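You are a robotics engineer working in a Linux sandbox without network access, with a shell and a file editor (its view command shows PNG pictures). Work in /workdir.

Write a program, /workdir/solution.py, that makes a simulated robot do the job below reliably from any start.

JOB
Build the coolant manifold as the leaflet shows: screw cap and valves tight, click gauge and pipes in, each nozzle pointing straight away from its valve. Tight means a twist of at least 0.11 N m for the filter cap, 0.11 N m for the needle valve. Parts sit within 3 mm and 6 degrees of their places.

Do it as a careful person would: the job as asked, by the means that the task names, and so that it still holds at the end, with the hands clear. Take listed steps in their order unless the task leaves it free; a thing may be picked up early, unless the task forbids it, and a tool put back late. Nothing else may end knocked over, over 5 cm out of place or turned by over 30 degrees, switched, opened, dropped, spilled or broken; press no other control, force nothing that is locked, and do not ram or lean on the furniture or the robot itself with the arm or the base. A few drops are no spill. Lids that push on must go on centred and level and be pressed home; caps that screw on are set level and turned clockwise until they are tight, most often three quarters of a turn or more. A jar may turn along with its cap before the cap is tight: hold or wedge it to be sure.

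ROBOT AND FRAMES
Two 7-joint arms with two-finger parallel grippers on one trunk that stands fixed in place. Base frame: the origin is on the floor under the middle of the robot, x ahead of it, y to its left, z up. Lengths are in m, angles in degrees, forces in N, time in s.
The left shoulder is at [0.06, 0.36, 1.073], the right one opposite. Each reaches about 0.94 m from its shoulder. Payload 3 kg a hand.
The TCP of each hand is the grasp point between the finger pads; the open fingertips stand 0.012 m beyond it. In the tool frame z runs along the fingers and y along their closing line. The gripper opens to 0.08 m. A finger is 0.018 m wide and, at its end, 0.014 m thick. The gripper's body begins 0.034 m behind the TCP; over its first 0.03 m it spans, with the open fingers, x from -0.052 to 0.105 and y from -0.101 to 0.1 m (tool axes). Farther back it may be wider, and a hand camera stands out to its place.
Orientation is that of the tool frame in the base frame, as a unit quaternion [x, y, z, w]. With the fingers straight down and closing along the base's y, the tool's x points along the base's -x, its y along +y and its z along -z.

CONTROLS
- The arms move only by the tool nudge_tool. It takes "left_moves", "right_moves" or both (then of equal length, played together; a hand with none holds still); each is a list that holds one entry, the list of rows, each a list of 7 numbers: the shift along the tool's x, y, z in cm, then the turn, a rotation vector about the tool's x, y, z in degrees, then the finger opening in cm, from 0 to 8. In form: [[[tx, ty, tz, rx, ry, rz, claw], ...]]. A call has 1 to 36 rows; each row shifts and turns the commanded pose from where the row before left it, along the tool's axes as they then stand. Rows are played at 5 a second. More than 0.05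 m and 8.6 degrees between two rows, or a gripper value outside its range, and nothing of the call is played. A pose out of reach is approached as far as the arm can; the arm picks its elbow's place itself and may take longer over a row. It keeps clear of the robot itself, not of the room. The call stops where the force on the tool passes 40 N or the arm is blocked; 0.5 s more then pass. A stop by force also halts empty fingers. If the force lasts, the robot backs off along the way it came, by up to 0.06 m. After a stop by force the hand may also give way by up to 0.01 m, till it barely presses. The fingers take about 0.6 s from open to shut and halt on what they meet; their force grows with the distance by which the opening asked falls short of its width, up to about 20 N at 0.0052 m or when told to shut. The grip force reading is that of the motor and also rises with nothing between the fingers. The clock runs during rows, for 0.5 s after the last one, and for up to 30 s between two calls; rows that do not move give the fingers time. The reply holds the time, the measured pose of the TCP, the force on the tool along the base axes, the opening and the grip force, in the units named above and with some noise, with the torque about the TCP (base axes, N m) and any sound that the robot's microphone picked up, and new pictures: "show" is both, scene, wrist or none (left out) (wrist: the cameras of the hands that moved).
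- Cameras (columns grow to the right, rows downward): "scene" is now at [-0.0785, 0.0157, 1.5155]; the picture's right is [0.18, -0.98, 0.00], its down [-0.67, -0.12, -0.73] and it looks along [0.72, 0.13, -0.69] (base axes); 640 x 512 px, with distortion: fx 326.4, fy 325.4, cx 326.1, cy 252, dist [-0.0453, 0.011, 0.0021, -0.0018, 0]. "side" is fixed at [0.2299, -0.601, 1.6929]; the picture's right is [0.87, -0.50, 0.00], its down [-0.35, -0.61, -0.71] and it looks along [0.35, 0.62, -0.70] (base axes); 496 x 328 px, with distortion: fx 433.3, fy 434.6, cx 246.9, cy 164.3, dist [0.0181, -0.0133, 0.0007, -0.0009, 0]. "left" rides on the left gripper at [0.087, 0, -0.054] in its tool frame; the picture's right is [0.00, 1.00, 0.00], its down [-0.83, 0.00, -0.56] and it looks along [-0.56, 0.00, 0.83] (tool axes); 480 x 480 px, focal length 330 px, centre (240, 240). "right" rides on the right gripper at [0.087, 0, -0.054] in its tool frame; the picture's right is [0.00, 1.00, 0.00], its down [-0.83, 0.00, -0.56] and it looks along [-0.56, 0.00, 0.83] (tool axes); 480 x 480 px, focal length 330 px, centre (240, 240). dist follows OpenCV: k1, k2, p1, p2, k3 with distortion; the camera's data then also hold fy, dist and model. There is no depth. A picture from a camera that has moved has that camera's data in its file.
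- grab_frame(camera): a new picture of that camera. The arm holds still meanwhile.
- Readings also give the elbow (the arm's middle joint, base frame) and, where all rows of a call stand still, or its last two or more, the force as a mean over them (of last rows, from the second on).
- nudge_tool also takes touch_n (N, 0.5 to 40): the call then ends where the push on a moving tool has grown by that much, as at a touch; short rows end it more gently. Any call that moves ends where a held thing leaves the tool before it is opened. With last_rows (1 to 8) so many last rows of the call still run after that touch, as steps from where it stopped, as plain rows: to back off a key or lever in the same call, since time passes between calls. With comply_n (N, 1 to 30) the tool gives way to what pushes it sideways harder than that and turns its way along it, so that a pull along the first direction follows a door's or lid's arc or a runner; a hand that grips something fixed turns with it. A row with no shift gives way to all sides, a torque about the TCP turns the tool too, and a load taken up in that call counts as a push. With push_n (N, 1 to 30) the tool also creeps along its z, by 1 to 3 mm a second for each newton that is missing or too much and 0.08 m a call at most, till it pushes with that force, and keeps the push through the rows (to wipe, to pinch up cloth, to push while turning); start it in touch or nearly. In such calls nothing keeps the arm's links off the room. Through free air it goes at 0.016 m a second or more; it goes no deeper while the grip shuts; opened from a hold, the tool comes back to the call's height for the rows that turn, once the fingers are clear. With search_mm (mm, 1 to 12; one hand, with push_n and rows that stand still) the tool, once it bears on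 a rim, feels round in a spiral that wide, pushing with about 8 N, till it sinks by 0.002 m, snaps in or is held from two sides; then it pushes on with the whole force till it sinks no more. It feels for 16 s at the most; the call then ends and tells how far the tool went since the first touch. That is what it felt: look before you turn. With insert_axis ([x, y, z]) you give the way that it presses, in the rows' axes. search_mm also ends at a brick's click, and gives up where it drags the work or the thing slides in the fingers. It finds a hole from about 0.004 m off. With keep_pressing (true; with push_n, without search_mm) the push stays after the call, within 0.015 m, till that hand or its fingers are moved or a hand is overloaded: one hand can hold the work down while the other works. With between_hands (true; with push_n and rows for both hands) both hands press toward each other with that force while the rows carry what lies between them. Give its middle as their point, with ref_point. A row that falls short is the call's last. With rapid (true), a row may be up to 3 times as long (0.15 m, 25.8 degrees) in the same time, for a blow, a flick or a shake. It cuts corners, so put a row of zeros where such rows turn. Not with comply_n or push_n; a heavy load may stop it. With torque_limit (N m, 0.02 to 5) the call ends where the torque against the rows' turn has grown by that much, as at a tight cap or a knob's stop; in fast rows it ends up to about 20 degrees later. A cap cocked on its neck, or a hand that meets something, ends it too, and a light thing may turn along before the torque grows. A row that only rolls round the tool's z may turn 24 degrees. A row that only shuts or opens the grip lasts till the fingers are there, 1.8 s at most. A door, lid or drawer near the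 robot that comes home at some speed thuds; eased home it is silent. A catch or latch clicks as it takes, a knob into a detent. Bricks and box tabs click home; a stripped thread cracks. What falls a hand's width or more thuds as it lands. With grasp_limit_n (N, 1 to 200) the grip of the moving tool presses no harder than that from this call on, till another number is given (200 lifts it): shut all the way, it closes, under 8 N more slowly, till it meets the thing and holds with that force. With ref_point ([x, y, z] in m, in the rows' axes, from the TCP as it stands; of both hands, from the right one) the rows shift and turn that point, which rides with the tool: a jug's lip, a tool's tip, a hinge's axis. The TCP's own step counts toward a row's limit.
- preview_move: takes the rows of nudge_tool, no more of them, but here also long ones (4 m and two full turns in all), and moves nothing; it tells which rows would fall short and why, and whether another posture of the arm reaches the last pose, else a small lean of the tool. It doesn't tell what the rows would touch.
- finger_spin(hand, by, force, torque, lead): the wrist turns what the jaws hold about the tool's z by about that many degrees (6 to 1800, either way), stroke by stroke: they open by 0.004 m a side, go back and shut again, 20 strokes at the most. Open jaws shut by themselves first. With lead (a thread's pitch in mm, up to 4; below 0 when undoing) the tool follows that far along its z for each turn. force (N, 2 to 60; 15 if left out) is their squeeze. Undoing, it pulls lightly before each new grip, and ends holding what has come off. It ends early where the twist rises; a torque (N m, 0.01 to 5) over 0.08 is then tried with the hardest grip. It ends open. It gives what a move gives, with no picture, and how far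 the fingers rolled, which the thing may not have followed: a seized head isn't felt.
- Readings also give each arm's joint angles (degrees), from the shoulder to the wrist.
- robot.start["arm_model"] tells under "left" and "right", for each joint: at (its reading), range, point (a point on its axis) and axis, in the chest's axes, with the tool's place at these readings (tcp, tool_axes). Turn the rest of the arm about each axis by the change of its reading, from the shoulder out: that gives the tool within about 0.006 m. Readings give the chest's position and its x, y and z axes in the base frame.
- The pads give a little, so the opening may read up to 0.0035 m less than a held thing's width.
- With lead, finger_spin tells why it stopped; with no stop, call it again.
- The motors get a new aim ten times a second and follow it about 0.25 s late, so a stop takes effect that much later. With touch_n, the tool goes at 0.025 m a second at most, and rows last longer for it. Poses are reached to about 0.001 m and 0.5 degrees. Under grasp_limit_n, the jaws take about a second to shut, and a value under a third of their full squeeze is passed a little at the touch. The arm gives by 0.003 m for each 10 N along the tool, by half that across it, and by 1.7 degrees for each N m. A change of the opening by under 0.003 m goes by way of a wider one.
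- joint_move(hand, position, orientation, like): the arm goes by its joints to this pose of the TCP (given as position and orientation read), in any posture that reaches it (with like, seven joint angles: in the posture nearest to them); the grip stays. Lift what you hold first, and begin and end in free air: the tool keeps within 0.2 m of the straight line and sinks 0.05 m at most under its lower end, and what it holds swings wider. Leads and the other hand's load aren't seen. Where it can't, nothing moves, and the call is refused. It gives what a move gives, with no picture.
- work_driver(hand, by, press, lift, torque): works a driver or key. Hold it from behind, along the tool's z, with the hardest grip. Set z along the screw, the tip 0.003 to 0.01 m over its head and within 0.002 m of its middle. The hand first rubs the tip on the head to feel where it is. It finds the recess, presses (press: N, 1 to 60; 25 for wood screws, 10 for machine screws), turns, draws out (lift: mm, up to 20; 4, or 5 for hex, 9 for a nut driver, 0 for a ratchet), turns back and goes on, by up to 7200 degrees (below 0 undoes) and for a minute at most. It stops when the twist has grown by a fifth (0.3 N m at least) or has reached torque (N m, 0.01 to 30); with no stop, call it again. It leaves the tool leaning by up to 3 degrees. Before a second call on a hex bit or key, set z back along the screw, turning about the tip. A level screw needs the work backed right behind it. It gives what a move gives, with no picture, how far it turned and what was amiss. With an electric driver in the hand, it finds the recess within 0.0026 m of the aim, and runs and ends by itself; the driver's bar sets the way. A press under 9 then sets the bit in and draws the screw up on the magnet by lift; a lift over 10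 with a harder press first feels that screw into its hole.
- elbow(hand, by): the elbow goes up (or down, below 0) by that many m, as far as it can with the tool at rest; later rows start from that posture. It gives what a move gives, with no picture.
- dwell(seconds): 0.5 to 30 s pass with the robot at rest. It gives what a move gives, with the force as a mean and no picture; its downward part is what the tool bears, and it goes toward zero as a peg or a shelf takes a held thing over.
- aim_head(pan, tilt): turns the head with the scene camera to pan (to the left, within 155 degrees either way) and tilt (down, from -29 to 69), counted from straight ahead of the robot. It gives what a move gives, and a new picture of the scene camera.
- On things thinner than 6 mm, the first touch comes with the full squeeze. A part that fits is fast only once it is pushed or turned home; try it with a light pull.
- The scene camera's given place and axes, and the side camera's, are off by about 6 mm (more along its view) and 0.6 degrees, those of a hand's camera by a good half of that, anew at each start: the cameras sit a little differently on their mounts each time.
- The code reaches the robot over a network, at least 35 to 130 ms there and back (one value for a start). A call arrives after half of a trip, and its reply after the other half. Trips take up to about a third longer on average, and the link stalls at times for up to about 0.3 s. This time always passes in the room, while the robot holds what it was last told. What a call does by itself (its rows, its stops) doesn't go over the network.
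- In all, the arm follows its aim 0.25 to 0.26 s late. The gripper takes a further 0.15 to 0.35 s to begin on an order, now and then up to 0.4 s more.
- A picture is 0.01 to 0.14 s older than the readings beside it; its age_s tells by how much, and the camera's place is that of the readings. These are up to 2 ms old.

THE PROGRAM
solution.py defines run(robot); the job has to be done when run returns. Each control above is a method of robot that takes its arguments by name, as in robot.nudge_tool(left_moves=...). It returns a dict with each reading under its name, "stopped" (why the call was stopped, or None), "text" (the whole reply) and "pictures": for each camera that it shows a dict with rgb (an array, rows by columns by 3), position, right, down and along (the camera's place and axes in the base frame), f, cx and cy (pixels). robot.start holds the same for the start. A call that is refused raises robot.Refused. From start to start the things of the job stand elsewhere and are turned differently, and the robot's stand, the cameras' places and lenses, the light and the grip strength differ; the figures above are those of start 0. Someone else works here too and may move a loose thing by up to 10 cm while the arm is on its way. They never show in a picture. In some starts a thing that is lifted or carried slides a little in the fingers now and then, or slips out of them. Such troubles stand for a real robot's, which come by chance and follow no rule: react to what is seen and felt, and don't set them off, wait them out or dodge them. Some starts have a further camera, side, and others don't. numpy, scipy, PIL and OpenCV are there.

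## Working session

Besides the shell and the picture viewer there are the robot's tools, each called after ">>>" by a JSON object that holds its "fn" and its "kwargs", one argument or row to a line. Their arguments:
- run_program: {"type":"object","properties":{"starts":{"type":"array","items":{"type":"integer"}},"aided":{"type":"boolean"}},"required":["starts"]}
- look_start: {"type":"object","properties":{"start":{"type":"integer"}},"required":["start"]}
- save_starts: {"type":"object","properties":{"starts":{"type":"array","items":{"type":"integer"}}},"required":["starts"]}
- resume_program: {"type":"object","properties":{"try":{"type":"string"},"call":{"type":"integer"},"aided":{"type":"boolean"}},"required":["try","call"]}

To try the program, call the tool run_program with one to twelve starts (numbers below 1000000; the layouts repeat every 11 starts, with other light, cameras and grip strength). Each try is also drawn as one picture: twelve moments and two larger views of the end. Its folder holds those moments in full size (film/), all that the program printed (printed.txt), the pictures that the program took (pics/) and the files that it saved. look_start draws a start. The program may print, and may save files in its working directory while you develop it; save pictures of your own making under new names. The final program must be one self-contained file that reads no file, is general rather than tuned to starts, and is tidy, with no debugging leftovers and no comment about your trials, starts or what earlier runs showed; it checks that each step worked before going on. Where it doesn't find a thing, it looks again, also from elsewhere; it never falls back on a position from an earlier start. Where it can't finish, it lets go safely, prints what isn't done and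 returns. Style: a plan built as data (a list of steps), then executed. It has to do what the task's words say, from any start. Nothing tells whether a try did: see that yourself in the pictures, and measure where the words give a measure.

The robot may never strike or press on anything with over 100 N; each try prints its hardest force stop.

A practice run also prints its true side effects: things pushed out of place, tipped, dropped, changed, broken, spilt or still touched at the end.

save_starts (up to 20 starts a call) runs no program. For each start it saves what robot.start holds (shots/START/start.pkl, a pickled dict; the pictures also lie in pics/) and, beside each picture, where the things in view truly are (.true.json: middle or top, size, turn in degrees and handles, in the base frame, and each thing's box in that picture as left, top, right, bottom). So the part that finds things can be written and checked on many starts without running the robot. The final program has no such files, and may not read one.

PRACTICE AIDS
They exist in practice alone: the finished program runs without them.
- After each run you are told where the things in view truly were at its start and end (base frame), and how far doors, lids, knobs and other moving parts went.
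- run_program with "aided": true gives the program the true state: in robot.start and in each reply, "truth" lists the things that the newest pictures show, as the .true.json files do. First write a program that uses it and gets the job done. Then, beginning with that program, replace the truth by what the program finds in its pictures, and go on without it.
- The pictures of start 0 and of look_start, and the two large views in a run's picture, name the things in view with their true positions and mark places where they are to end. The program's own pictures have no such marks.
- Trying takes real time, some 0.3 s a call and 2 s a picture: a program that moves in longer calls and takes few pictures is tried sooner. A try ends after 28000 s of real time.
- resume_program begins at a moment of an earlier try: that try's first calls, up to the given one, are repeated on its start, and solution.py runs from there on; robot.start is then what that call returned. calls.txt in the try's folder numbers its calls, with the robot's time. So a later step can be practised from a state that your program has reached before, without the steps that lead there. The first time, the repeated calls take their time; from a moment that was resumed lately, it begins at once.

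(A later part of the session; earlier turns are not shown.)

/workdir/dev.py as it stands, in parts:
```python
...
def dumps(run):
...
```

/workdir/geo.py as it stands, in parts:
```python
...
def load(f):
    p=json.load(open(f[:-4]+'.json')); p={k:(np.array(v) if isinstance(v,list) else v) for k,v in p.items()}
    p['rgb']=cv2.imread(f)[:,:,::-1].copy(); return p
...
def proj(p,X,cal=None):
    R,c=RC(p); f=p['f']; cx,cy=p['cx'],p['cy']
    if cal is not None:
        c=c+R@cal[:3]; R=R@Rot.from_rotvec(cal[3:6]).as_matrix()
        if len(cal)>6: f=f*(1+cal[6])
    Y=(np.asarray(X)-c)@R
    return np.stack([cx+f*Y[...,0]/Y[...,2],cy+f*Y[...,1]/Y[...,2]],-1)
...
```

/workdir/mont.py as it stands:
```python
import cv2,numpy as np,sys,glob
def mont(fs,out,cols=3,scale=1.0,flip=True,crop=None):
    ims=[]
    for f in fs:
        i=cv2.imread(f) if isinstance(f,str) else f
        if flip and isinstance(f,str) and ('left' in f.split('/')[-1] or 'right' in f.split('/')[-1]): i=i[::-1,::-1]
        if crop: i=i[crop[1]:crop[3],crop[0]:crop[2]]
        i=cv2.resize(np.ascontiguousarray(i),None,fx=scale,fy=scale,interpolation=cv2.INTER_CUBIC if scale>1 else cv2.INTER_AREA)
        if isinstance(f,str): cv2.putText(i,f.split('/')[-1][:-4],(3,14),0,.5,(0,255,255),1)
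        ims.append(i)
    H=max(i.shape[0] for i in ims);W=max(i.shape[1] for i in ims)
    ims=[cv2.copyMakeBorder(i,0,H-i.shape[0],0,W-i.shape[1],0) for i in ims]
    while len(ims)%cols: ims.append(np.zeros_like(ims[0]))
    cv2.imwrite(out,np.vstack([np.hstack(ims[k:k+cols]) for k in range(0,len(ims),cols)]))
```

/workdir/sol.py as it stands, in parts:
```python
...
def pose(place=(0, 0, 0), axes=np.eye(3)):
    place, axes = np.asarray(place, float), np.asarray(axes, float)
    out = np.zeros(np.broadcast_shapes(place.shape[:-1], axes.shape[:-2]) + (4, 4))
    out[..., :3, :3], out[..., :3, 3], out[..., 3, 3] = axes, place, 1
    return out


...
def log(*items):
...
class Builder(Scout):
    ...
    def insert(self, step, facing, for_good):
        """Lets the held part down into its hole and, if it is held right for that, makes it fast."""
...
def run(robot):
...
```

>>> {"fn": "run_program", "kwargs": {
  "starts": [44,45,46,47,48,49,50,52]
}}

```text
start 44: the program ran to its end; ended at 5418 s after 2113 calls; force stops 0; side effects: mf pipe0 on the floor; mf pipe1 on the floor; picture: runs/017_start44/film.png
truly, at the start (base frame, m): manifold block middle [0.812, 0.05, 0.759], turned -175.0 degrees; gauze strainer middle [0.706, 0.13, 0.764], turned -93.0 degrees; filter cap middle [0.628, -0.117, 0.756], turned -142.0 degrees; pressure gauge middle [0.867, 0.367, 0.766], turned 159.0 degrees; needle valve middle [0.606, 0.369, 0.758], turned -80.0 degrees; short nozzle pipe middle [0.834, -0.161, 0.784], turned 90.0 degrees; needle valve middle [0.745, 0.214, 0.758], turned -138.0 degrees; middle nozzle pipe middle [0.842, -0.205, 0.797], turned 116.0 degrees; needle valve middle [0.664, 0.127, 0.758], turned -8.0 degrees; tall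 nozzle pipe middle [0.824, -0.103, 0.809], turned 101.0 degrees; valve holder middle [0.715, 0.41, 0.75], turned -90.0 degrees
truly, at the end (base frame, m): manifold block middle [0.58, 0.077, 0.759], turned 93.0 degrees; gauze strainer middle [0.656, 0.042, 0.751], turned -89.0 degrees; filter cap middle [0.584, 0.002, 0.786], turned 40.0 degrees; pressure gauge middle [0.581, 0.052, 0.784], turned 95.0 degrees; needle valve middle [0.556, 0.188, 0.779], turned -61.0 degrees; short nozzle pipe middle [0.553, 0.152, 0.009], turned 47.0 degrees; needle valve middle [0.558, 0.141, 0.779], turned -128.0 degrees; middle nozzle pipe middle [0.424, 0.653, 0.009], turned 96.0 degrees; needle valve middle [0.561, 0.094, 0.779], turned -146.0 degrees; tall nozzle pipe middle [0.654, 0.123, 0.76], turned -1.0 degrees
  setback: practice drop
  setback: the gauze strainer is not to be found
  setback: the gauze strainer is not to be found
  setback: the gauze strainer is not to be found
  setback: the gauze strainer is not to be found
  setback: the gauze strainer is not to be found
FAILED put the strainer into the neck
  setback: practice drop
  setback: practice drop
  setback: the right arm stopped: stopped in row 1 (right hand): the held thing left the tool
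  setback: practice drop
  setback: practice drop
  setback: practice drop
  setback: the left arm stopped: stopped in row 8 (left hand): the held thing left the tool
  setback: practice drop
  setback: the short nozzle pipe is not to be found
  setback: the short nozzle pipe is not to be found
  setback: the short nozzle pipe is not to be found
  setback: the short nozzle pipe is not to be found
  setback: the short nozzle pipe is not to be found
FAILED click the short pipe in
  setback: practice drop
  setback: the middle nozzle pipe is not to be found
  setback: the middle nozzle pipe is not to be found
  setback: the middle nozzle pipe is not to be found
  setback: the middle nozzle pipe is not to be found
  setback: the middle nozzle pipe is not to be found
FAILED click the middle pipe in
  setback: practice drop
  setback: there is no way to take the tall nozzle pipe
  setback: there is no way to bring the block within reach
  setback: there is no way to bring the block within reach
  setback: there is no way to bring the block within reach
  setback: there is no way to bring the block within reach
FAILED click the tall pipe in

start 45: the program ran to its end; ended at 1995 s after 816 calls; force stops 0; side effects: none; picture: runs/017_start45/film.png
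truly, at the start (base frame, m): manifold block middle [0.714, 0.155, 0.759], turned 162.0 degrees; gauze strainer middle [0.703, -0.018, 0.764], turned 169.0 degrees; filter cap middle [0.666, -0.261, 0.756], turned 77.0 degrees; pressure gauge middle [0.677, 0.57, 0.766], turned 41.0 degrees; needle valve middle [0.592, 0.494, 0.758], turned -171.0 degrees; short nozzle pipe middle [0.896, -0.091, 0.784], turned 60.0 degrees; needle valve middle [0.622, 0.323, 0.758], turned -34.0 degrees; middle nozzle pipe middle [0.88, -0.132, 0.797], turned 85.0 degrees; needle valve middle [0.737, 0.554, 0.758], turned -68.0 degrees; tall nozzle pipe middle [0.917, -0.035, 0.809], turned 70.0 degrees; valve holder middle [0.715, 0.41, 0.75], turned -90.0 degrees
truly, at the end (base frame, m): manifold block middle [0.618, 0.128, 0.759], turned 87.0 degrees; gauze strainer middle [0.614, 0.054, 0.77], turned 167.0 degrees; filter cap middle [0.613, 0.053, 0.786], turned 80.0 degrees; pressure gauge middle [0.616, 0.103, 0.784], turned 86.0 degrees; needle valve middle [0.601, 0.147, 0.779], turned -171.0 degrees; short nozzle pipe middle [0.66, 0.144, 0.788], turned 88.0 degrees; needle valve middle [0.603, 0.194, 0.779], turned -50.0 degrees; middle nozzle pipe middle [0.662, 0.191, 0.8], turned 87.0 degrees; needle valve middle [0.772, 0.193, 0.749], turned -12.0 degrees; tall nozzle pipe middle [0.939, 0.056, 0.748], turned -82.0 degrees
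  setback: practice drop
  setback: practice drop
  setback: practice drop
  setback: practice drop
  setback: practice drop
FAILED screw the third valve in
  setback: practice drop
  setback: practice drop
  setback: practice drop
Not right: the middle nozzle pipe has clicked in 45 degrees askew
  setback: practice drop
  setback: there is no way to take the tall nozzle pipe
  setback: there is no way to take the tall nozzle pipe
  setback: there is no way to take the tall nozzle pipe
  setback: there is no way to take the tall nozzle pipe
  setback: there is no way to take the tall nozzle pipe
FAILED click the tall pipe in

start 46: the program ran to its end; ended at 4621 s after 1888 calls; force stops 3, the hardest at 51 N; side effects: none; picture: runs/017_start46/film.png
truly, at the start (base frame, m): manifold block middle [0.832, 0.109, 0.759], turned 176.0 degrees; gauze strainer middle [0.623, 0.033, 0.764], turned -80.0 degrees; filter cap middle [0.653, -0.202, 0.756], turned -8.0 degrees; pressure gauge middle [0.69, 0.196, 0.766], turned -127.0 degrees; needle valve middle [0.624, 0.511, 0.758], turned 42.0 degrees; short nozzle pipe middle [0.844, -0.049, 0.784], turned 116.0 degrees; needle valve middle [0.743, 0.271, 0.758], turned 70.0 degrees; middle nozzle pipe middle [0.871, -0.085, 0.797], turned 142.0 degrees; needle valve middle [0.653, 0.455, 0.758], turned 44.0 degrees; tall nozzle pipe middle [0.81, -0.001, 0.809], turned 126.0 degrees; valve holder middle [0.715, 0.41, 0.75], turned -90.0 degrees
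truly, at the end (base frame, m): manifold block middle [0.637, -0.011, 0.759], turned 91.0 degrees; gauze strainer middle [0.7, 0.099, 0.751], turned 175.0 degrees; filter cap middle [0.638, -0.096, 0.794], turned -77.0 degrees; pressure gauge middle [0.638, -0.036, 0.784], turned 87.0 degrees; needle valve middle [0.617, 0.101, 0.779], turned -86.0 degrees; short nozzle pipe middle [0.74, 0.058, 0.749], turned 79.0 degrees; needle valve middle [0.676, 0.627, 0.749], turned 103.0 degrees; middle nozzle pipe middle [0.835, 0.007, 0.764], turned 53.0 degrees; needle valve middle [0.618, 0.054, 0.779], turned -20.0 degrees; tall nozzle pipe middle [0.596, 0.055, 0.768], turned 27.0 degrees
e strainer is not to be found
  setback: the gauze strainer is not to be found
  setback: the gauze strainer is not to be found
  setback: the gauze strainer is not to be found
  setback: the gauze strainer is not to be found
FAILED put the strainer into the neck
  setback: practice drop
  setback: the filter cap is not to be found
  setback: the filter cap is not to be found
  setback: the filter cap is not to be found
  setback: the filter cap is not to be found
  setback: the filter cap is not to be found
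FAILED screw the filter cap on
  setback: practice drop
  setback: the left arm stopped: stopped in row 5 (left hand): the held thing left the tool
  setback: the fingers met something on their way down
  setback: the left arm stopped: stopped in row 2 (left hand): the force on the tool passed its limit at 46 N (the readin
  setback: the left arm stopped: stopped in row 2 (left hand): the force on the tool passed its limit at 51 N (the readin
  setback: the left arm stopped: stopped in row 2 (left hand): the force on the tool passed its limit at 48 N (the readin
FAILED screw the first valve in
  setback: practice drop
  setback: the left arm stopped: stopped in row 10 (left hand): the held thing left the tool
  setback: practice drop
  setback: the right arm stopped: stopped in row 8 (right hand): the held thing left the tool
  setback: the right arm stopped: stopped in row 32 (right hand): the held thing left the tool
  setback: practice drop
  setback: practice drop
  setback: the fingers met something on their way down
  setback: the fingers met something on their way down
  setback: the fingers met something on their way down
  setback: the fingers met something on their way down
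  setback: the right arm stopped: stopped in row 20 (right hand): the held thing left the tool
FAILED click the short pipe in
  setback: practice drop
  setback: there is no way to take the middle nozzle pipe
  setback: there is no way to take the middle nozzle pipe
  setback: there is no way to take the middle nozzle pipe
  setback: there is no way to take the middle nozzle pipe
  setback: there is no way to take the middle nozzle pipe
FAILED click the middle pipe in
  setback: practice drop
  setback: the tall nozzle pipe is not to be found
  setback: the tall nozzle pipe is not to be found
  setback: the tall nozzle pipe is not to be found
  setback: the tall nozzle pipe is not to be found
  setback: the tall nozzle pipe is not to be found
FAILED click the tall pipe in

start 47: the program ran to its end; ended at 3419 s after 1363 calls; force stops 0; side effects: mf pipe0 on the floor; picture: runs/017_start47/film.png
truly, at the start (base frame, m): manifold block middle [0.8, 0.18, 0.759], turned 31.0 degrees; gauze strainer middle [0.608, -0.288, 0.764], turned 23.0 degrees; filter cap middle [0.677, -0.051, 0.756], turned -157.0 degrees; pressure gauge middle [0.741, 0.487, 0.754], turned 16.0 degrees; needle valve middle [0.618, 0.167, 0.758], turned 151.0 degrees; short nozzle pipe middle [0.824, -0.149, 0.784], turned 60.0 degrees; needle valve middle [0.721, 0.015, 0.758], turned -173.0 degrees; middle nozzle pipe middle [0.809, -0.191, 0.797], turned 85.0 degrees; needle valve middle [0.838, 0.423, 0.758], turned -77.0 degrees; tall nozzle pipe middle [0.845, -0.094, 0.809], turned 70.0 degrees; valve holder middle [0.669, 0.435, 0.75], turned -105.0 degrees; pipe holder middle [0.803, -0.137, 0.753], turned -110.0 degrees
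truly, at the end (base frame, m): manifold block middle [0.586, -0.01, 0.759], turned 91.0 degrees; gauze strainer middle [0.603, -0.282, 0.751], turned -1.0 degrees; filter cap middle [0.588, -0.084, 0.786], turned -168.0 degrees; pressure gauge middle [0.587, -0.034, 0.784], turned 92.0 degrees; needle valve middle [0.567, 0.055, 0.779], turned 160.0 degrees; short nozzle pipe middle [0.412, 0.265, 0.009], turned 45.0 degrees; needle valve middle [0.568, 0.008, 0.779], turned -54.0 degrees; middle nozzle pipe middle [0.819, -0.199, 0.766], turned 141.0 degrees; needle valve middle [0.566, 0.102, 0.779], turned -116.0 degrees; tall nozzle pipe middle [0.873, -0.116, 0.768], turned -64.0 degrees
  setback: practice drop
  setback: the gauze strainer is not to be found
  setback: the gauze strainer is not to be found
  setback: the gauze strainer is not to be found
  setback: the gauze strainer is not to be found
  setback: the gauze strainer is not to be found
FAILED put the strainer into the neck
  setback: practice drop
  setback: practice drop
  setback: practice drop
  setback: practice drop
  setback: practice drop
  setback: practice drop
  setback: the short nozzle pipe is not to be found
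  setback: the short nozzle pipe is not to be found
  setback: the short nozzle pipe is not to be found
  setback: the short nozzle pipe is not to be found
  setback: the short nozzle pipe is not to be found
FAILED click the short pipe in
  setback: practice drop
  setback: there is no way to take the middle nozzle pipe
  setback: there is no way to take the middle nozzle pipe
  setback: there is no way to take the middle nozzle pipe
  setback: there is no way to take the middle nozzle pipe
  setback: there is no way to take the middle nozzle pipe
FAILED click the middle pipe in
  setback: practice drop
  setback: there is no way to take the tall nozzle pipe
  setback: there is no way to bring the block within reach
  setback: there is no way to bring the block within reach
  setback: there is no way to bring the block within reach
  setback: there is no way to bring the block within reach
FAILED click the tall pipe in

start 48: the program ran to its end; ended at 3034 s after 1349 calls; force stops 0; side effects: none; picture: runs/017_start48/film.png
truly, at the start (base frame, m): manifold block middle [0.728, 0.068, 0.759], turned 4.0 degrees; gauze strainer middle [0.648, -0.119, 0.764], turned 104.0 degrees; filter cap middle [0.607, -0.24, 0.756], turned -135.0 degrees; pressure gauge middle [0.606, 0.436, 0.766], turned 54.0 degrees; needle valve middle [0.848, 0.313, 0.758], turned -81.0 degrees; short nozzle pipe middle [0.834, -0.178, 0.784], turned 56.0 degrees; needle valve middle [0.773, 0.142, 0.758], turned 139.0 degrees; middle nozzle pipe middle [0.816, -0.219, 0.797], turned 81.0 degrees; needle valve middle [0.789, 0.276, 0.758], turned 162.0 degrees; tall nozzle pipe middle [0.859, -0.124, 0.809], turned 66.0 degrees; valve holder middle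 [0.715, 0.41, 0.75], turned -90.0 degrees
truly, at the end (base frame, m): manifold block middle [0.621, 0.074, 0.759], turned 93.0 degrees; gauze strainer middle [0.7, -0.094, 0.751], turned 65.0 degrees; filter cap middle [0.624, -0.001, 0.786], turned -19.0 degrees; pressure gauge middle [0.612, 0.6, 0.76], turned -59.0 degrees; needle valve middle [0.598, 0.185, 0.779], turned -21.0 degrees; short nozzle pipe middle [0.683, 0.045, 0.761], turned -160.0 degrees; needle valve middle [0.602, 0.091, 0.779], turned -13.0 degrees; middle nozzle pipe middle [0.659, 0.14, 0.8], turned 91.0 degrees; needle valve middle [0.6, 0.138, 0.779], turned -137.0 degrees; tall nozzle pipe middle [0.857, -0.193, 0.748], turned 146.0 degrees
  setback: practice drop
  setback: the gauze strainer is not to be found
  setback: the gauze strainer is not to be found
  setback: the gauze strainer is not to be found
  setback: the gauze strainer is not to be found
  setback: the gauze strainer is not to be found
FAILED put the strainer into the neck
  setback: practice drop
  setback: practice drop
  setback: practice drop
  setback: practice drop
  setback: the needle valve doesn't go into its hole
  setback: practice drop
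  setback: the pressure gauge doesn't go into its hole
  setback: the pressure gauge doesn't go into its hole
  setback: the pressure gauge doesn't go into its hole
  setback: the pressure gauge doesn't go into its hole
  setback: the pressure gauge doesn't go into its hole
FAILED click the gauge in
  setback: practice drop
  setback: there is no way to take the short nozzle pipe
  setback: there is no way to bring the block within reach
  setback: there is no way to bring the block within reach
  setback: there is no way to bring the block within reach
  setback: there is no way to bring the block within reach
FAILED click the short pipe in
  setback: practice drop
  setback: practice drop
  setback: there is no way to take the tall nozzle pipe
  setback: there is no way to take the tall nozzle pipe
  setback: there is no way to take the tall nozzle pipe
  setback: there is no way to take the tall nozzle pipe
  setback: there is no way to take the tall nozzle pipe
FAILED click the tall pipe in

start 49: the program ran to its end; ended at 3904 s after 1367 calls; force stops 0; side effects: none; picture: runs/017_start49/film.png
truly, at the start (base frame, m): manifold block middle [0.568, -0.491, 0.759], turned -138.0 degrees; gauze strainer middle [0.653, -0.541, 0.764], turned -110.0 degrees; filter cap middle [0.364, -0.544, 0.756], turned -75.0 degrees; pressure gauge middle [0.901, -0.134, 0.766], turned -32.0 degrees; needle valve middle [0.53, -0.295, 0.758], turned -35.0 degrees; short nozzle pipe middle [0.438, -0.7, 0.784], turned 48.0 degrees; needle valve middle [0.602, -0.262, 0.758], turned -37.0 degrees; middle nozzle pipe middle [0.414, -0.738, 0.797], turned 73.0 degrees; needle valve middle [0.559, -0.375, 0.758], turned -153.0 degrees; tall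 nozzle pipe middle [0.47, -0.65, 0.809], turned 58.0 degrees; pipe holder middle [0.42, -0.684, 0.753], turned -122.0 degrees
truly, at the end (base frame, m): manifold block middle [0.524, -0.488, 0.759], turned 105.0 degrees; gauze strainer middle [0.544, -0.561, 0.77], turned 166.0 degrees; filter cap middle [0.376, -0.94, 0.76], turned -30.0 degrees; pressure gauge middle [0.835, -0.324, 0.766], turned 154.0 degrees; needle valve middle [0.478, -0.385, 0.779], turned 168.0 degrees; short nozzle pipe middle [0.481, -0.358, 0.761], turned -28.0 degrees; needle valve middle [0.49, -0.43, 0.779], turned -49.0 degrees; middle nozzle pipe middle [0.531, -0.602, 0.749], turned -60.0 degrees; needle valve middle [0.502, -0.475, 0.779], turned -129.0 degrees; tall nozzle pipe middle [0.552, -0.596, 0.753], turned 121.0 degrees
  setback: practice drop
  setback: practice drop
  setback: the filter cap doesn't go into its hole
  setback: the filter cap doesn't go into its hole
  setback: the filter cap doesn't go into its hole
  setback: the filter cap doesn't go into its hole
  setback: the filter cap doesn't go into its hole
FAILED screw the filter cap on
  setback: practice drop
  setback: practice drop
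  setback: practice drop
  setback: practice drop
FAILED click the gauge in
  setback: practice drop
  setback: there is no way to take the short nozzle pipe
  setback: there is no way to take the short nozzle pipe
  setback: there is no way to take the short nozzle pipe
  setback: there is no way to bring the block within reach
  setback: there is no way to bring the block within reach
FAILED click the short pipe in
  setback: practice drop
  setback: the middle nozzle pipe is not to be found
  setback: the middle nozzle pipe is not to be found
  setback: the middle nozzle pipe is not to be found
  setback: the middle nozzle pipe is not to be found
  setback: the middle nozzle pipe is not to be found
FAILED click the middle pipe in
  setback: practice drop
  setback: there is no way to take the tall nozzle pipe
  setback: there is no way to take the tall nozzle pipe
  setback: there is no way to take the tall nozzle pipe
  setback: there is no way to take the tall nozzle pipe
  setback: there is no way to take the tall nozzle pipe
FAILED click the tall pipe in

start 50: the program ran to its end; ended at 3569 s after 1364 calls; force stops 0; side effects: none; picture: runs/017_start50/film.png
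truly, at the start (base frame, m): manifold block middle [0.819, 0.23, 0.759], turned -3.0 degrees; gauze strainer middle [0.8, 0.11, 0.764], turned -111.0 degrees; filter cap middle [0.676, -0.212, 0.756], turned -61.0 degrees; pressure gauge middle [0.8, 0.636, 0.766], turned 129.0 degrees; needle valve middle [0.595, 0.381, 0.758], turned -175.0 degrees; short nozzle pipe middle [0.897, -0.022, 0.784], turned 93.0 degrees; needle valve middle [0.626, 0.076, 0.758], turned 5.0 degrees; middle nozzle pipe middle [0.908, -0.065, 0.797], turned 118.0 degrees; needle valve middle [0.647, 0.348, 0.758], turned -8.0 degrees; tall nozzle pipe middle [0.885, 0.036, 0.809], turned 103.0 degrees; valve holder middle [0.715, 0.46, 0.75], turned -90.0 degrees
truly, at the end (base frame, m): manifold block middle [0.633, 0.003, 0.759], turned 76.0 degrees; gauze strainer middle [0.985, 0.174, 0.751], turned -172.0 degrees; filter cap middle [0.615, -0.07, 0.786], turned -60.0 degrees; pressure gauge middle [0.773, 0.432, 0.754], turned 165.0 degrees; needle valve middle [0.643, 0.116, 0.779], turned 37.0 degrees; short nozzle pipe middle [0.741, 0.021, 0.75], turned 136.0 degrees; needle valve middle [0.621, 0.025, 0.779], turned -32.0 degrees; middle nozzle pipe middle [0.761, 0.038, 0.749], turned 106.0 degrees; needle valve middle [0.632, 0.071, 0.779], turned -1.0 degrees; tall nozzle pipe middle [0.697, 0.055, 0.772], turned 5.0 degrees
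  setback: practice drop
  setback: the gauze strainer is not to be found
  setback: the gauze strainer is not to be found
  setback: there is no way to take the gauze strainer
  setback: there is no way to take the gauze strainer
  setback: there is no way to take the gauze strainer
FAILED put the strainer into the neck
  setback: practice drop
  setback: practice drop
  setback: practice drop
  setback: practice drop
  setback: practice drop
  setback: the fingers closed to 45.9 mm instead of 51.5
  setback: there is no way to take the pressure gauge
  setback: there is no way to take the pressure gauge
  setback: there is no way to take the pressure gauge
  setback: there is no way to take the pressure gauge
FAILED click the gauge in
  setback: practice drop
  setback: there is no way to take the short nozzle pipe
  setback: there is no way to bring the block within reach
  setback: there is no way to bring the block within reach
  setback: there is no way to bring the block within reach
  setback: there is no way to bring the block within reach
FAILED click the short pipe in
  setback: practice drop
  setback: the middle nozzle pipe is not to be found
  setback: there is no way to take the middle nozzle pipe
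  setback: there is no way to bring the block within reach
  setback: there is no way to bring the block within reach
  setback: there is no way to bring the block within reach
FAILED click the middle pipe in
  setback: practice drop
  setback: there is no way to take the tall nozzle pipe
  setback: there is no way to take the tall nozzle pipe
  setback: there is no way to take the tall nozzle pipe
  setback: there is no way to take the tall nozzle pipe
  setback: there is no way to take the tall nozzle pipe
FAILED click the tall pipe in

start 52: the program ran to its end; ended at 3819 s after 1569 calls; force stops 6, the hardest at 57 N; side effects: mf gauge on the floor; mf pipe0 on the floor; mf pipe1 on the floor; picture: runs/017_start52/film.png
truly, at the start (base frame, m): manifold block middle [0.735, 0.113, 0.759], turned -99.0 degrees; gauze strainer middle [0.58, 0.16, 0.764], turned -31.0 degrees; filter cap middle [0.632, -0.124, 0.756], turned 101.0 degrees; pressure gauge middle [0.813, 0.534, 0.766], turned -103.0 degrees; needle valve middle [0.609, 0.224, 0.758], turned -111.0 degrees; short nozzle pipe middle [0.783, -0.192, 0.784], turned 41.0 degrees; needle valve middle [0.83, 0.175, 0.758], turned 66.0 degrees; middle nozzle pipe middle [0.755, -0.227, 0.797], turned 67.0 degrees; needle valve middle [0.627, 0.491, 0.758], turned -131.0 degrees; tall nozzle pipe middle [0.82, -0.146, 0.809], turned 52.0 degrees; valve holder middle [0.715, 0.41, 0.75], turned -90.0 degrees
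truly, at the end (base frame, m): manifold block middle [0.682, 0.111, 0.759], turned -120.0 degrees; gauze strainer middle [0.72, 0.176, 0.77], turned -28.0 degrees; filter cap middle [0.636, -0.107, 0.756], turned -88.0 degrees; pressure gauge middle [0.384, 0.37, 0.026], turned -10.0 degrees; needle valve middle [0.689, 0.086, 0.779], turned -114.0 degrees; short nozzle pipe middle [0.182, -0.441, 0.009], turned -85.0 degrees; needle valve middle [0.642, 0.004, 0.779], turned -37.0 degrees; middle nozzle pipe middle [0.245, 0.375, 0.009], turned 123.0 degrees; needle valve middle [0.627, 0.491, 0.758], turned -131.0 degrees; tall nozzle pipe middle [0.861, -0.212, 0.748], turned -92.0 degrees
  setback: practice drop
  setback: practice drop
  setback: the filter cap doesn't go into its hole
  setback: the filter cap doesn't go into its hole
  setback: the filter cap doesn't go into its hole
  setback: the filter cap doesn't go into its hole
  setback: the filter cap doesn't go into its hole
FAILED screw the filter cap on
  setback: practice drop
  setback: practice drop
  setback: the left arm stopped: stopped in row 3 (left hand): the force on the tool passed its limit at 48 N (the readin
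  setback: the left arm stopped: stopped in row 2 (left hand): the force on the tool passed its limit at 46 N (the readin
  setback: the left arm stopped: stopped in row 2 (left hand): the force on the tool passed its limit at 46 N (the readin
  setback: the left arm stopped: stopped in row 2 (left hand): the force on the tool passed its limit at 46 N (the readin
  setback: the left arm stopped: stopped in row 2 (left hand): the force on the tool passed its limit at 57 N (the readin
FAILED screw the second valve in
  setback: practice drop
  setback: the pressure gauge is not to be found
  setback: the pressure gauge is not to be found
  setback: the pressure gauge is not to be found
  setback: the pressure gauge is not to be found
  setback: the pressure gauge is not to be found
FAILED click the gauge in
  setback: practice drop
  setback: the left arm stopped: stopped in row 7 (left hand): the held thing left the tool
  setback: the right arm stopped: stopped in row 12 (right hand): the held thing left the tool
  setback: the short nozzle pipe is not to be found
  setback: the short nozzle pipe is not to be found
  setback: the short nozzle pipe is not to be found
FAILED click the short pipe in
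  setback: the right arm stopped: stopped in row 8 (right hand): the held thing left the tool
  setback: practice drop
  setback: the middle nozzle pipe is not to be found
  setback: the middle nozzle pipe is not to be found
  setback: the middle nozzle pipe is not to be found
  setback: the middle nozzle pipe is not to be found
FAILED click the middle pipe in
  setback: practice drop
  setback: there is no way to take the tall nozzle pipe
  setback: there is no way to take the tall nozzle pipe
  setback: there is no way to take the tall nozzle pipe
  setback: there is no way to take the tall nozzle pipe
  setback: there is no way to take the tall nozzle pipe
FAILED click the tall pipe in
```

```bash
cd /workdir; cp sol.py solution.py; for d in runs/017_start*; do echo "== $d"; awk '$2=="DROPPED"{printf "\n%s %s k%s %s %s %s ->",$3,$4,$(NF-5),$(NF-4),$(NF-3),$(NF-2); w=1; next} w&&$NF=="None"&&$2!="feel"&&$2!="ELBOW"&&$3!="swing"{printf " %s q%s %s %s %s %s",$2,$(NF-6),$(NF-5),$(NF-4),$(NF-3),$(NF-1); w=0} $2=="Done:"{printf " OK"} $2=="FAILED:"{printf " FAIL"}' $d/log.txt | cut -c1-130; echo; done
```

```text
== runs/017_start44

gauze strainer k10 [589.1 -0.2 799.7 -> FAIL
filter cap k4 [603.8 -53.0 797.9 -> filter q0.736 [638.7 -52.9 759.8 t90.0] OK
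needle valve k7 [566.2 93.9 796.5 -> needle q0.555 [613.7 109.4 771.1 t1.5] OK
needle valve k6 [652.4 177.4 794.3 -> needle q0.616 [675.2 195.6 747.2 t82.0] OK
needle valve k8 [573.2 244.5 793.9 -> needle q0.578 [617.7 277.2 747.2 t82.0] OK
pressure gauge k1 [867.4 369.9 816.4 -> pressure q0.65 [869.1 369.0 740.0 t0.0] OK
short nozzle k18 [637.5 53.4 903.7 -> short q0.0784 [804.9 -163.2 746.0 t0.1] FAIL
middle nozzle k19 [665.0 29.4 900.9 -> short q0.0346 [805.0 -156.9 746.0 t0.1] FAIL
tall nozzle k13 [658.1 97.6 798.1 -> short q0 [820.0 -216.2 746.0 t0.0] FAIL

== runs/017_start45

gauze strainer k2 [689.6 -4.6 794.3 -> gauze q0.625 [703.6 -15.3 740.0 t0.0] OK
filter cap k14 [624.8 -5.6 815.6 -> filter q0.831 [635.4 -65.6 740.0 t0.0] OK
needle valve k1 [621.2 324.2 794.6 -> needle q0.653 [729.8 531.6 756.6 t2.2]
needle valve k20 [606.0 147.7 787.8 -> needle q0.617 [604.5 187.0 771.6 t2.5] OK OK
needle valve k13 [642.7 334.3 791.6 -> needle q0.735 [625.5 342.6 776.8 t180.0] FAIL
pressure gauge k13 [650.8 374.9 844.2 -> pressure q0.524 [593.8 407.9 742.5 t64.0] OK
short nozzle k2 [859.5 -64.1 820.7 -> short q0.286 [878.2 -80.2 746.2 t0.2] OK
middle nozzle k1 [857.3 -131.3 837.4 -> middle q0.174 [857.6 -133.2 746.2 t0.2] OK
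tall nozzle k9 [815.4 57.0 870.4 -> tall q0.043 [893.4 -21.2 746.0 t0.1] FAIL

== runs/017_start46

gauze strainer k9 [700.4 163.4 815.9 -> FAIL
filter cap k7 [642.0 -87.7 815.4 -> filter q0.536 [697.5 -232.9 740.0 t0.0] FAIL
needle valve k6 [710.5 199.8 815.0 -> needle q0.562 [727.6 257.0 747.2 t82.0] FAIL
needle valve k1 [653.8 453.8 794.9 -> needle q0.606 [653.8 453.7 742.2 t0.3] OK
needle valve k20 [622.7 140.1 795.6 -> needle q0.552 [625.5 164.2 747.2 t82.0] OK
pressure gauge k14 [688.4 197.0 826.4 -> pressure q0.645 [688.8 195.2 740.0 t0.0] OK
short nozzle k20 [652.8 7.4 790.2 -> short q0.0541 [824.3 -55.2 746.0 t0.0] FAIL
middle nozzle k12 [729.2 -9.3 902.5 -> middle q0.102 [819.2 -58.4 746.0 t0.1] FAIL
tall nozzle k8 [667.9 88.7 804.2 -> tall q0.0517 [822.7 -54.3 746.0 t0.1] FAIL

== runs/017_start47

gauze strainer k6 [600.5 -195.3 796.2 -> FAIL
filter cap k1 [661.3 -58.7 782.6 -> filter q0.694 [686.5 -53.6 740.0 t0.0] OK
needle valve k2 [702.4 14.2 796.0 -> needle q0.603 [724.3 16.4 747.2 t82.0] OK
needle valve k8 [574.2 52.9 795.3 -> needle q0.695 [581.3 72.0 771.2 t0.4] OK
needle valve k18 [620.5 164.7 793.9 -> needle q0.578 [713.6 314.8 747.2 t82.0] OK
pressure gauge k10 [692.6 373.5 849.6 -> pressure q0.588 [699.5 416.5 742.5 t64.0] OK
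short nozzle k14 [603.9 9.4 822.9 -> short q0.0549 [805.9 -133.5 746.0 t0.1] FAIL
middle nozzle k2 [762.5 -158.6 800.5 -> short q0.116 [791.1 -194.4 746.1 t0.1] FAIL
tall nozzle k2 [793.4 -61.8 802.1 -> short q0.0878 [814.8 -92.6 745.9 t0.2] FAIL

== runs/017_start48

gauze strainer k7 [626.1 -3.7 796.5 -> FAIL
filter cap k8 [622.2 -58.2 800.4 -> filter q0.716 [640.0 -115.1 759.8 t90.0] OK
needle valve k9 [625.9 95.9 794.5 -> needle q0.638 [679.7 110.4 747.2 t82.0] OK
needle valve k4 [742.9 241.4 794.5 -> needle q0.616 [768.2 274.8 747.2 t82.0] OK
needle valve k1 [847.6 314.4 795.2 -> needle q0.633 [848.1 313.5 740.0 t0.0] OK
pressure gauge k16 [615.3 183.9 844.9 -> pressure q0.493 [611.5 217.8 740.0 t0.0] FAIL
short nozzle k20 [636.2 93.0 900.5 -> short q0 [706.6 331.5 746.0 t0.0] FAIL
middle nozzle k2 [777.5 -179.4 801.2 -> middle q0.276 [797.9 -214.9 745.9 t0.2] OK
tall nozzle k3 [837.6 -113.3 871.6 -> tall q0.0726 [813.9 -168.7 745.5 t0.7] FAIL

== runs/017_start49

gauze strainer k7 [689.0 -443.4 798.0 -> gauze q0.569 [672.7 -488.3 740.0 t0.0] OK
filter cap k17 [657.5 -441.0 812.8 -> filter q0.54 [609.1 -458.3 799.7 t175.8] FAIL
needle valve k4 [586.0 -422.6 795.2 -> needle q0.608 [547.1 -379.6 747.2 t82.0] OK
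needle valve k9 [556.9 -445.1 795.9 -> needle q0.606 [476.3 -407.1 747.2 t82.0]
needle valve k12 [566.8 -462.9 794.1 -> needle q0.62 [576.6 -408.1 740.0 t0.0] OK OK
pressure gauge k13 [757.5 -286.2 816.9 -> pressure q0.597 [835.0 -324.4 791.9 t180.0] FAIL
short nozzle k11 [475.5 -601.4 903.0 -> short q0.0575 [415.9 -684.3 746.0 t0.1] FAIL
middle nozzle k14 [469.6 -548.5 902.4 -> middle q0.0869 [425.4 -685.7 746.2 t0.3] FAIL
tall nozzle k7 [479.8 -526.5 820.9 -> middle q0.0672 [450.7 -634.1 746.0 t0.1] FAIL

== runs/017_start50

gauze strainer k3 [772.5 83.9 796.0 -> gauze q0.422 [1001.7 17.8 740.0 t0.0] FAIL
filter cap k2 [679.3 -141.8 774.3 -> filter q0.836 [677.9 -192.9 740.0 t0.0] OK
needle valve k4 [676.6 91.2 796.0 -> needle q0.653 [628.1 84.1 747.2 t82.0] OK
needle valve k2 [652.5 329.2 795.3 -> needle q0.611 [649.0 348.5 740.0 t0.0] OK
needle valve k13 [716.1 190.6 794.4 -> needle q0.605 [629.3 253.0 747.2 t82.0] OK
pressure gauge k18 [750.1 343.4 845.1 -> pressure q0.454 [776.4 417.1 742.5 t64.0] FAIL
short nozzle k18 [724.8 87.9 827.5 -> short q0.101 [876.4 -21.2 746.0 t0.1] FAIL
middle nozzle k14 [669.0 61.6 789.3 -> middle q0 [884.9 -77.3 746.0 t0.0] FAIL
tall nozzle k10 [694.1 100.1 799.4 -> tall q0.0288 [875.9 -19.3 746.1 t0.1] FAIL

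== runs/017_start52

gauze strainer k7 [697.2 170.6 797.9 -> gauze q0.677 [639.9 164.1 740.0 t0.0] OK
filter cap k7 [656.4 -31.9 816.4 -> filter q0.727 [553.4 -187.5 740.0 t0.0] FAIL
needle valve k5 [643.5 160.6 793.6 -> needle q0.667 [623.2 197.6 740.0 t0.0] OK
needle valve k9 [738.7 101.9 845.2 -> needle q0.644 [843.3 55.4 747.2 t82.0] FAIL OK
pressure gauge k17 [721.6 226.9 816.3 -> FAIL
short nozzle k18 [698.8 -44.6 905.4 -> short q0.0239 [764.0 -176.9 746.0 t0.0] FAIL
middle nozzle k12 [689.2 -102.6 820.1 -> short q0.0552 [761.0 -172.7 746.0 t0.1] FAIL
tall nozzle k3 [787.2 -120.8 820.8 -> short q0.106 [769.5 -180.9 746.0 t0.1] FAIL
```

```bash
cd /workdir && cat > lg.sh <<'E'
# lg.sh RUN_START from to : log between patterns without the motion lines
grep -v " go joints\|go swing\|elbow\|ELBOW\| block 0\.\| feel None" runs/$1/log.txt | sed -n "/$2/,/$3/p" | sed 's/; the commanded pose.*//; s/stopped in row/row/; s/needle //; s/ nozzle pipe//; s/pressure //; s/\.[0-9] / /g' | cut -c1-${4:-125}
E
sh lg.sh 017_start46 "FAILED: screw the filter" "FAILED: screw the first" | tail -42; echo; sh lg.sh 017_start52 "Done: screw the first" "FAILED: screw the second" | tail -28
```

```text
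3016 valve 0.562 [727 257 747 y-9 t82.0] None
3017 go left [610 -34 990 y177 t168.0] [990]
3022 go left [717 240 860 y169 t180.0] [860]
3025 valve 0.503 [727 257 747 y-10 t82.0] [727 257 747 y-9 t82.0]
3025 go left [722 230 800 y-100 t175.0] [800]
3030 valve 0.641 [728 256 745 y-11 t78.8] [727 257 747 y-10 t82.0]
3030 grasp 5.31 left 5 False 0.0201
3041 closed 0.69 0.0205 22 [-0.2, 0.1, -0.0] 0
3044 SETBACK the left arm stopped: row 5 (left hand): the held thing left the tool
3048 go left [776 228 949 y-10 t180.0] [949]
3057 go left [685 271 949 y139 t180.0] [949]
3062 go left [703 191 949 y-115 t180.0] [949]
3070 valve 0.587 [731 256 747 y-12 t82.0] None
3071 go left [610 -34 990 y177 t168.0] [990]
3077 go left [721 242 860 y154 t180.0] [860]
3082 valve 0.621 [730 257 747 y-10 t82.0] [731 256 747 y-12 t82.0]
3082 go left [725 230 800 y-100 t175.0] [800]
3088 valve 0.633 [731 257 746 y-10 t81.7] [730 257 747 y-10 t82.0]
3088 grasp 5.22 left 5 False 0.0201
3092 feel row 13 (l [-0.7, 0.3, -0.1]
3092 SETBACK the fingers met something on their way down
3096 go left [609 -34 990 y177 t168.0] [821, 990]
3104 go left [721 240 860 y169 t180.0] [860]
3108 valve 0.527 [731 256 746 y-12 t81.7] [731 257 746 y-10 t81.7]
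3108 go left [725 229 799 y-102 t175.0] [799]
3113 valve 0.679 [731 256 745 y-12 t78.6] [731 256 746 y-12 t81.7]
3113 grasp 5.38 left 5 False 0.0201
3120 closed 0.72 0.0205 22 [0.1, -0.0, -0.0] 0
3123 go left [619 4 818 y29 t106.1] [830, 830, 818]
3142 held 0.755 0.72 [-0.0, 0.0, -0.8] 0
3149 SETBACK the left arm stopped: row 2 (left hand): the force on the tool passed its limit at 46 N (the readings are from a
3152 go left [672 10 990 y-2 t168.0] [990]
3161 held 0.736 0.72 [-0.0, -0.1, -0.2] 0
3162 go left [618 4 818 y30 t106.1] [818]
3169 held 0.772 0.72 [-0.1, 0.1, -0.8] 0
3176 SETBACK the left arm stopped: row 2 (left hand): the force on the tool passed its limit at 51 N (the readings are from a
3177 go left [672 9 990 y-2 t168.0] [990]
3186 held 0.726 0.72 [0.0, -0.1, -0.9] 0
3186 go left [618 4 818 y30 t106.1] [818]
3193 held 0.556 0.72 [0.0, 0.0, 1.1] 0
3199 SETBACK the left arm stopped: row 2 (left hand): the force on the tool passed its limit at 48 N (the readings are from a
3199 FAILED: screw the first valve in

1095 go left [655 374 779 y-108 t178.5] [832, 832, 832, 778]
1112 held 0.661 0.65 [-0.0, -0.0, -0.1] 0
1116 SETBACK the left arm stopped: row 3 (left hand): the force on the tool passed its limit at 48 N (the readings are from a
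1118 go left [652 77 990 y-171 t168.0] [990]
1126 held 0.585 0.65 [-0.0, -0.0, -0.2] 1.21e-06
1127 set down [673 371 749 y-105 t82.0]
1127 go left [655 374 779 y-108 t178.5] [778]
1136 held 0.598 0.65 [-0.0, 0.1, 0.2] 0
1139 SETBACK the left arm stopped: row 2 (left hand): the force on the tool passed its limit at 46 N (the readings are from a
1141 go left [652 77 990 y-171 t168.0] [990]
1150 held 0.589 0.65 [-0.0, 0.1, 0.4] 0
1151 set down [673 371 749 y-105 t82.0]
1151 go left [655 374 779 y-108 t178.5] [778]
1158 held 0.613 0.65 [-0.0, 0.1, 0.2] 0
1162 SETBACK the left arm stopped: row 2 (left hand): the force on the tool passed its limit at 46 N (the readings are from a
1166 go left [652 77 990 y-171 t168.0] [990]
1175 held 0.591 0.65 [0.0, 0.0, 0.3] 0
1176 set down [673 371 749 y-105 t82.0]
1176 go left [655 374 779 y-108 t178.5] [778]
1186 held 0.613 0.65 [-0.0, 0.1, 0.2] 8.54e-07
1189 SETBACK the left arm stopped: row 2 (left hand): the force on the tool passed its limit at 46 N (the readings are from a
1191 go left [652 77 990 y-171 t168.0] [990]
1200 held 0.58 0.65 [0.0, 0.0, 0.3] 0
1200 set down [673 371 749 y-105 t82.0]
1200 go left [655 374 779 y-108 t178.5] [778]
1209 held 0.55 0.65 [-0.0, -0.0, -2.0] 1.21e-06
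1215 SETBACK the left arm stopped: row 2 (left hand): the force on the tool passed its limit at 57 N (the readings are from a
1215 FAILED: screw the second valve in
```

```bash
cd /workdir && cat > near.py <<'E'
import sys,glob,json,numpy as np
from mont import mont
def near(run,x,y,z=None,n=1,after=0,before=9999,side=None):
    out=[]
    for f in sorted(glob.glob(f'runs/{run}/pics/*_left.json')+glob.glob(f'runs/{run}/pics/*_right.json')):
        k=int(f.split('/')[-1].split('_')[0])
        if not after<=k<=before: continue
        j=json.load(open(f)); p=np.array(j['position']); a=np.array(j['along']); t=np.array([x,y,z or 760])/1000-p
        d=np.linalg.norm(t); ang=np.degrees(np.arccos(t@a/d))
        if ang<30: out.append((d,k,f[:-5]+'.png'))
    return [f for d,k,f in sorted(out)[:n]]
E
python3 - <<'E'
import sys; sys.path.insert(0,'/workdir')
from near import *
from dev import dumps
a=[d['file'] for d in dumps('runs/017_start52') if d['tag']=='held' and abs(d['tool'][1,3]-.374)<.005][:1]
b=[d['file'] for d in dumps('runs/017_start46') if d['tag']=='held' and abs(d['tool'][1,3]-.004)<.003 and abs(d['tool'][2,3]-.818)<.003][:1]
print(a,b)
mont(a+b+near('017_start46',640,-40,1,1,700)+near('017_start46',640,-40,None,1,400),'/tmp/m.png',4)
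E
```

```text
['runs/017_start52/pics/365_left.png'] ['runs/017_start46/pics/1046_left.png']
```

View /tmp/m.png

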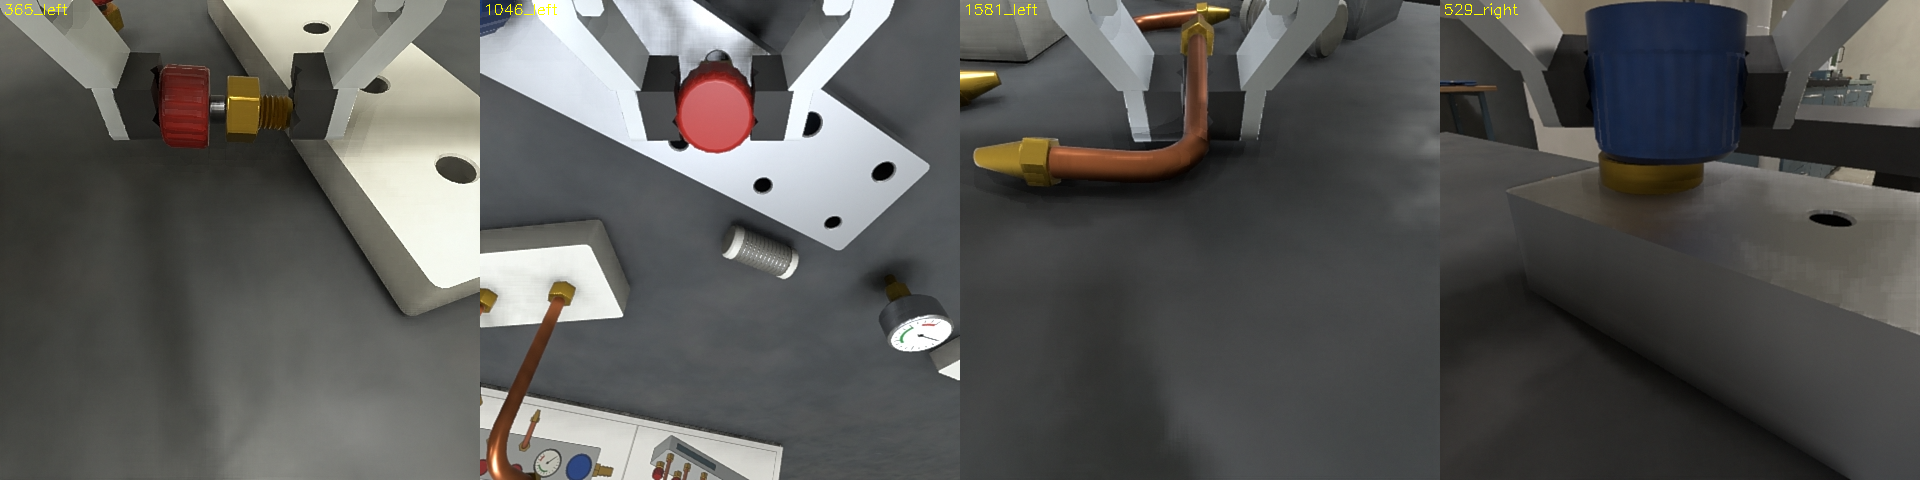

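```bash
cd /workdir && cat >> near.py <<'E'
import cv2
from geo import load,proj
def crops(run,x,y,z,n=3,half=.04,px=230,**k):
    out=[]
    for f in near(run,x,y,z,n,**k):
        p=load(f); P=np.array([x,y,z])/1000; c=proj(p,P); r=half*330/((P-p['position'])@p['along'])
        M=np.array([[-2*r/px,0,c[0]+r],[0,-2*r/px,c[1]+r]])
        im=cv2.warpAffine(np.ascontiguousarray(p['rgb'][:,:,::-1]),M,(px,px),flags=cv2.INTER_CUBIC|cv2.WARP_INVERSE_MAP)
        im=np.clip((im/255.)**.75*255,0,255).astype(np.uint8)
        cv2.putText(im,run[-2:]+' '+f.split('/')[-1][:-4],(2,12),0,.4,(0,255,255)); out.append(im)
    return out
E
python3 - <<'E'
import sys; sys.path.insert(0,'/workdir')
from near import *
I=crops('017_start44',656,42,751,3,after=90,before=500)+crops('017_start46',700,99,751,3,after=90)+crops('017_start48',700,-94,751,2,after=90)+crops('017_start47',603,-282,751,2,after=90)+crops('017_start44',706,130,765,3,before=75)+crops('017_start49',544,-561,775,3,after=100,before=170)
I+=crops('017_start52',553,-187,756,3,after=130,before=220)+crops('017_start44',639,-53,760,3,after=390,before=520)+crops('017_start49',835,-324,766,2,after=600)
mont(I,'/tmp/m.png',8)
E
```

```text
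(no output)
```

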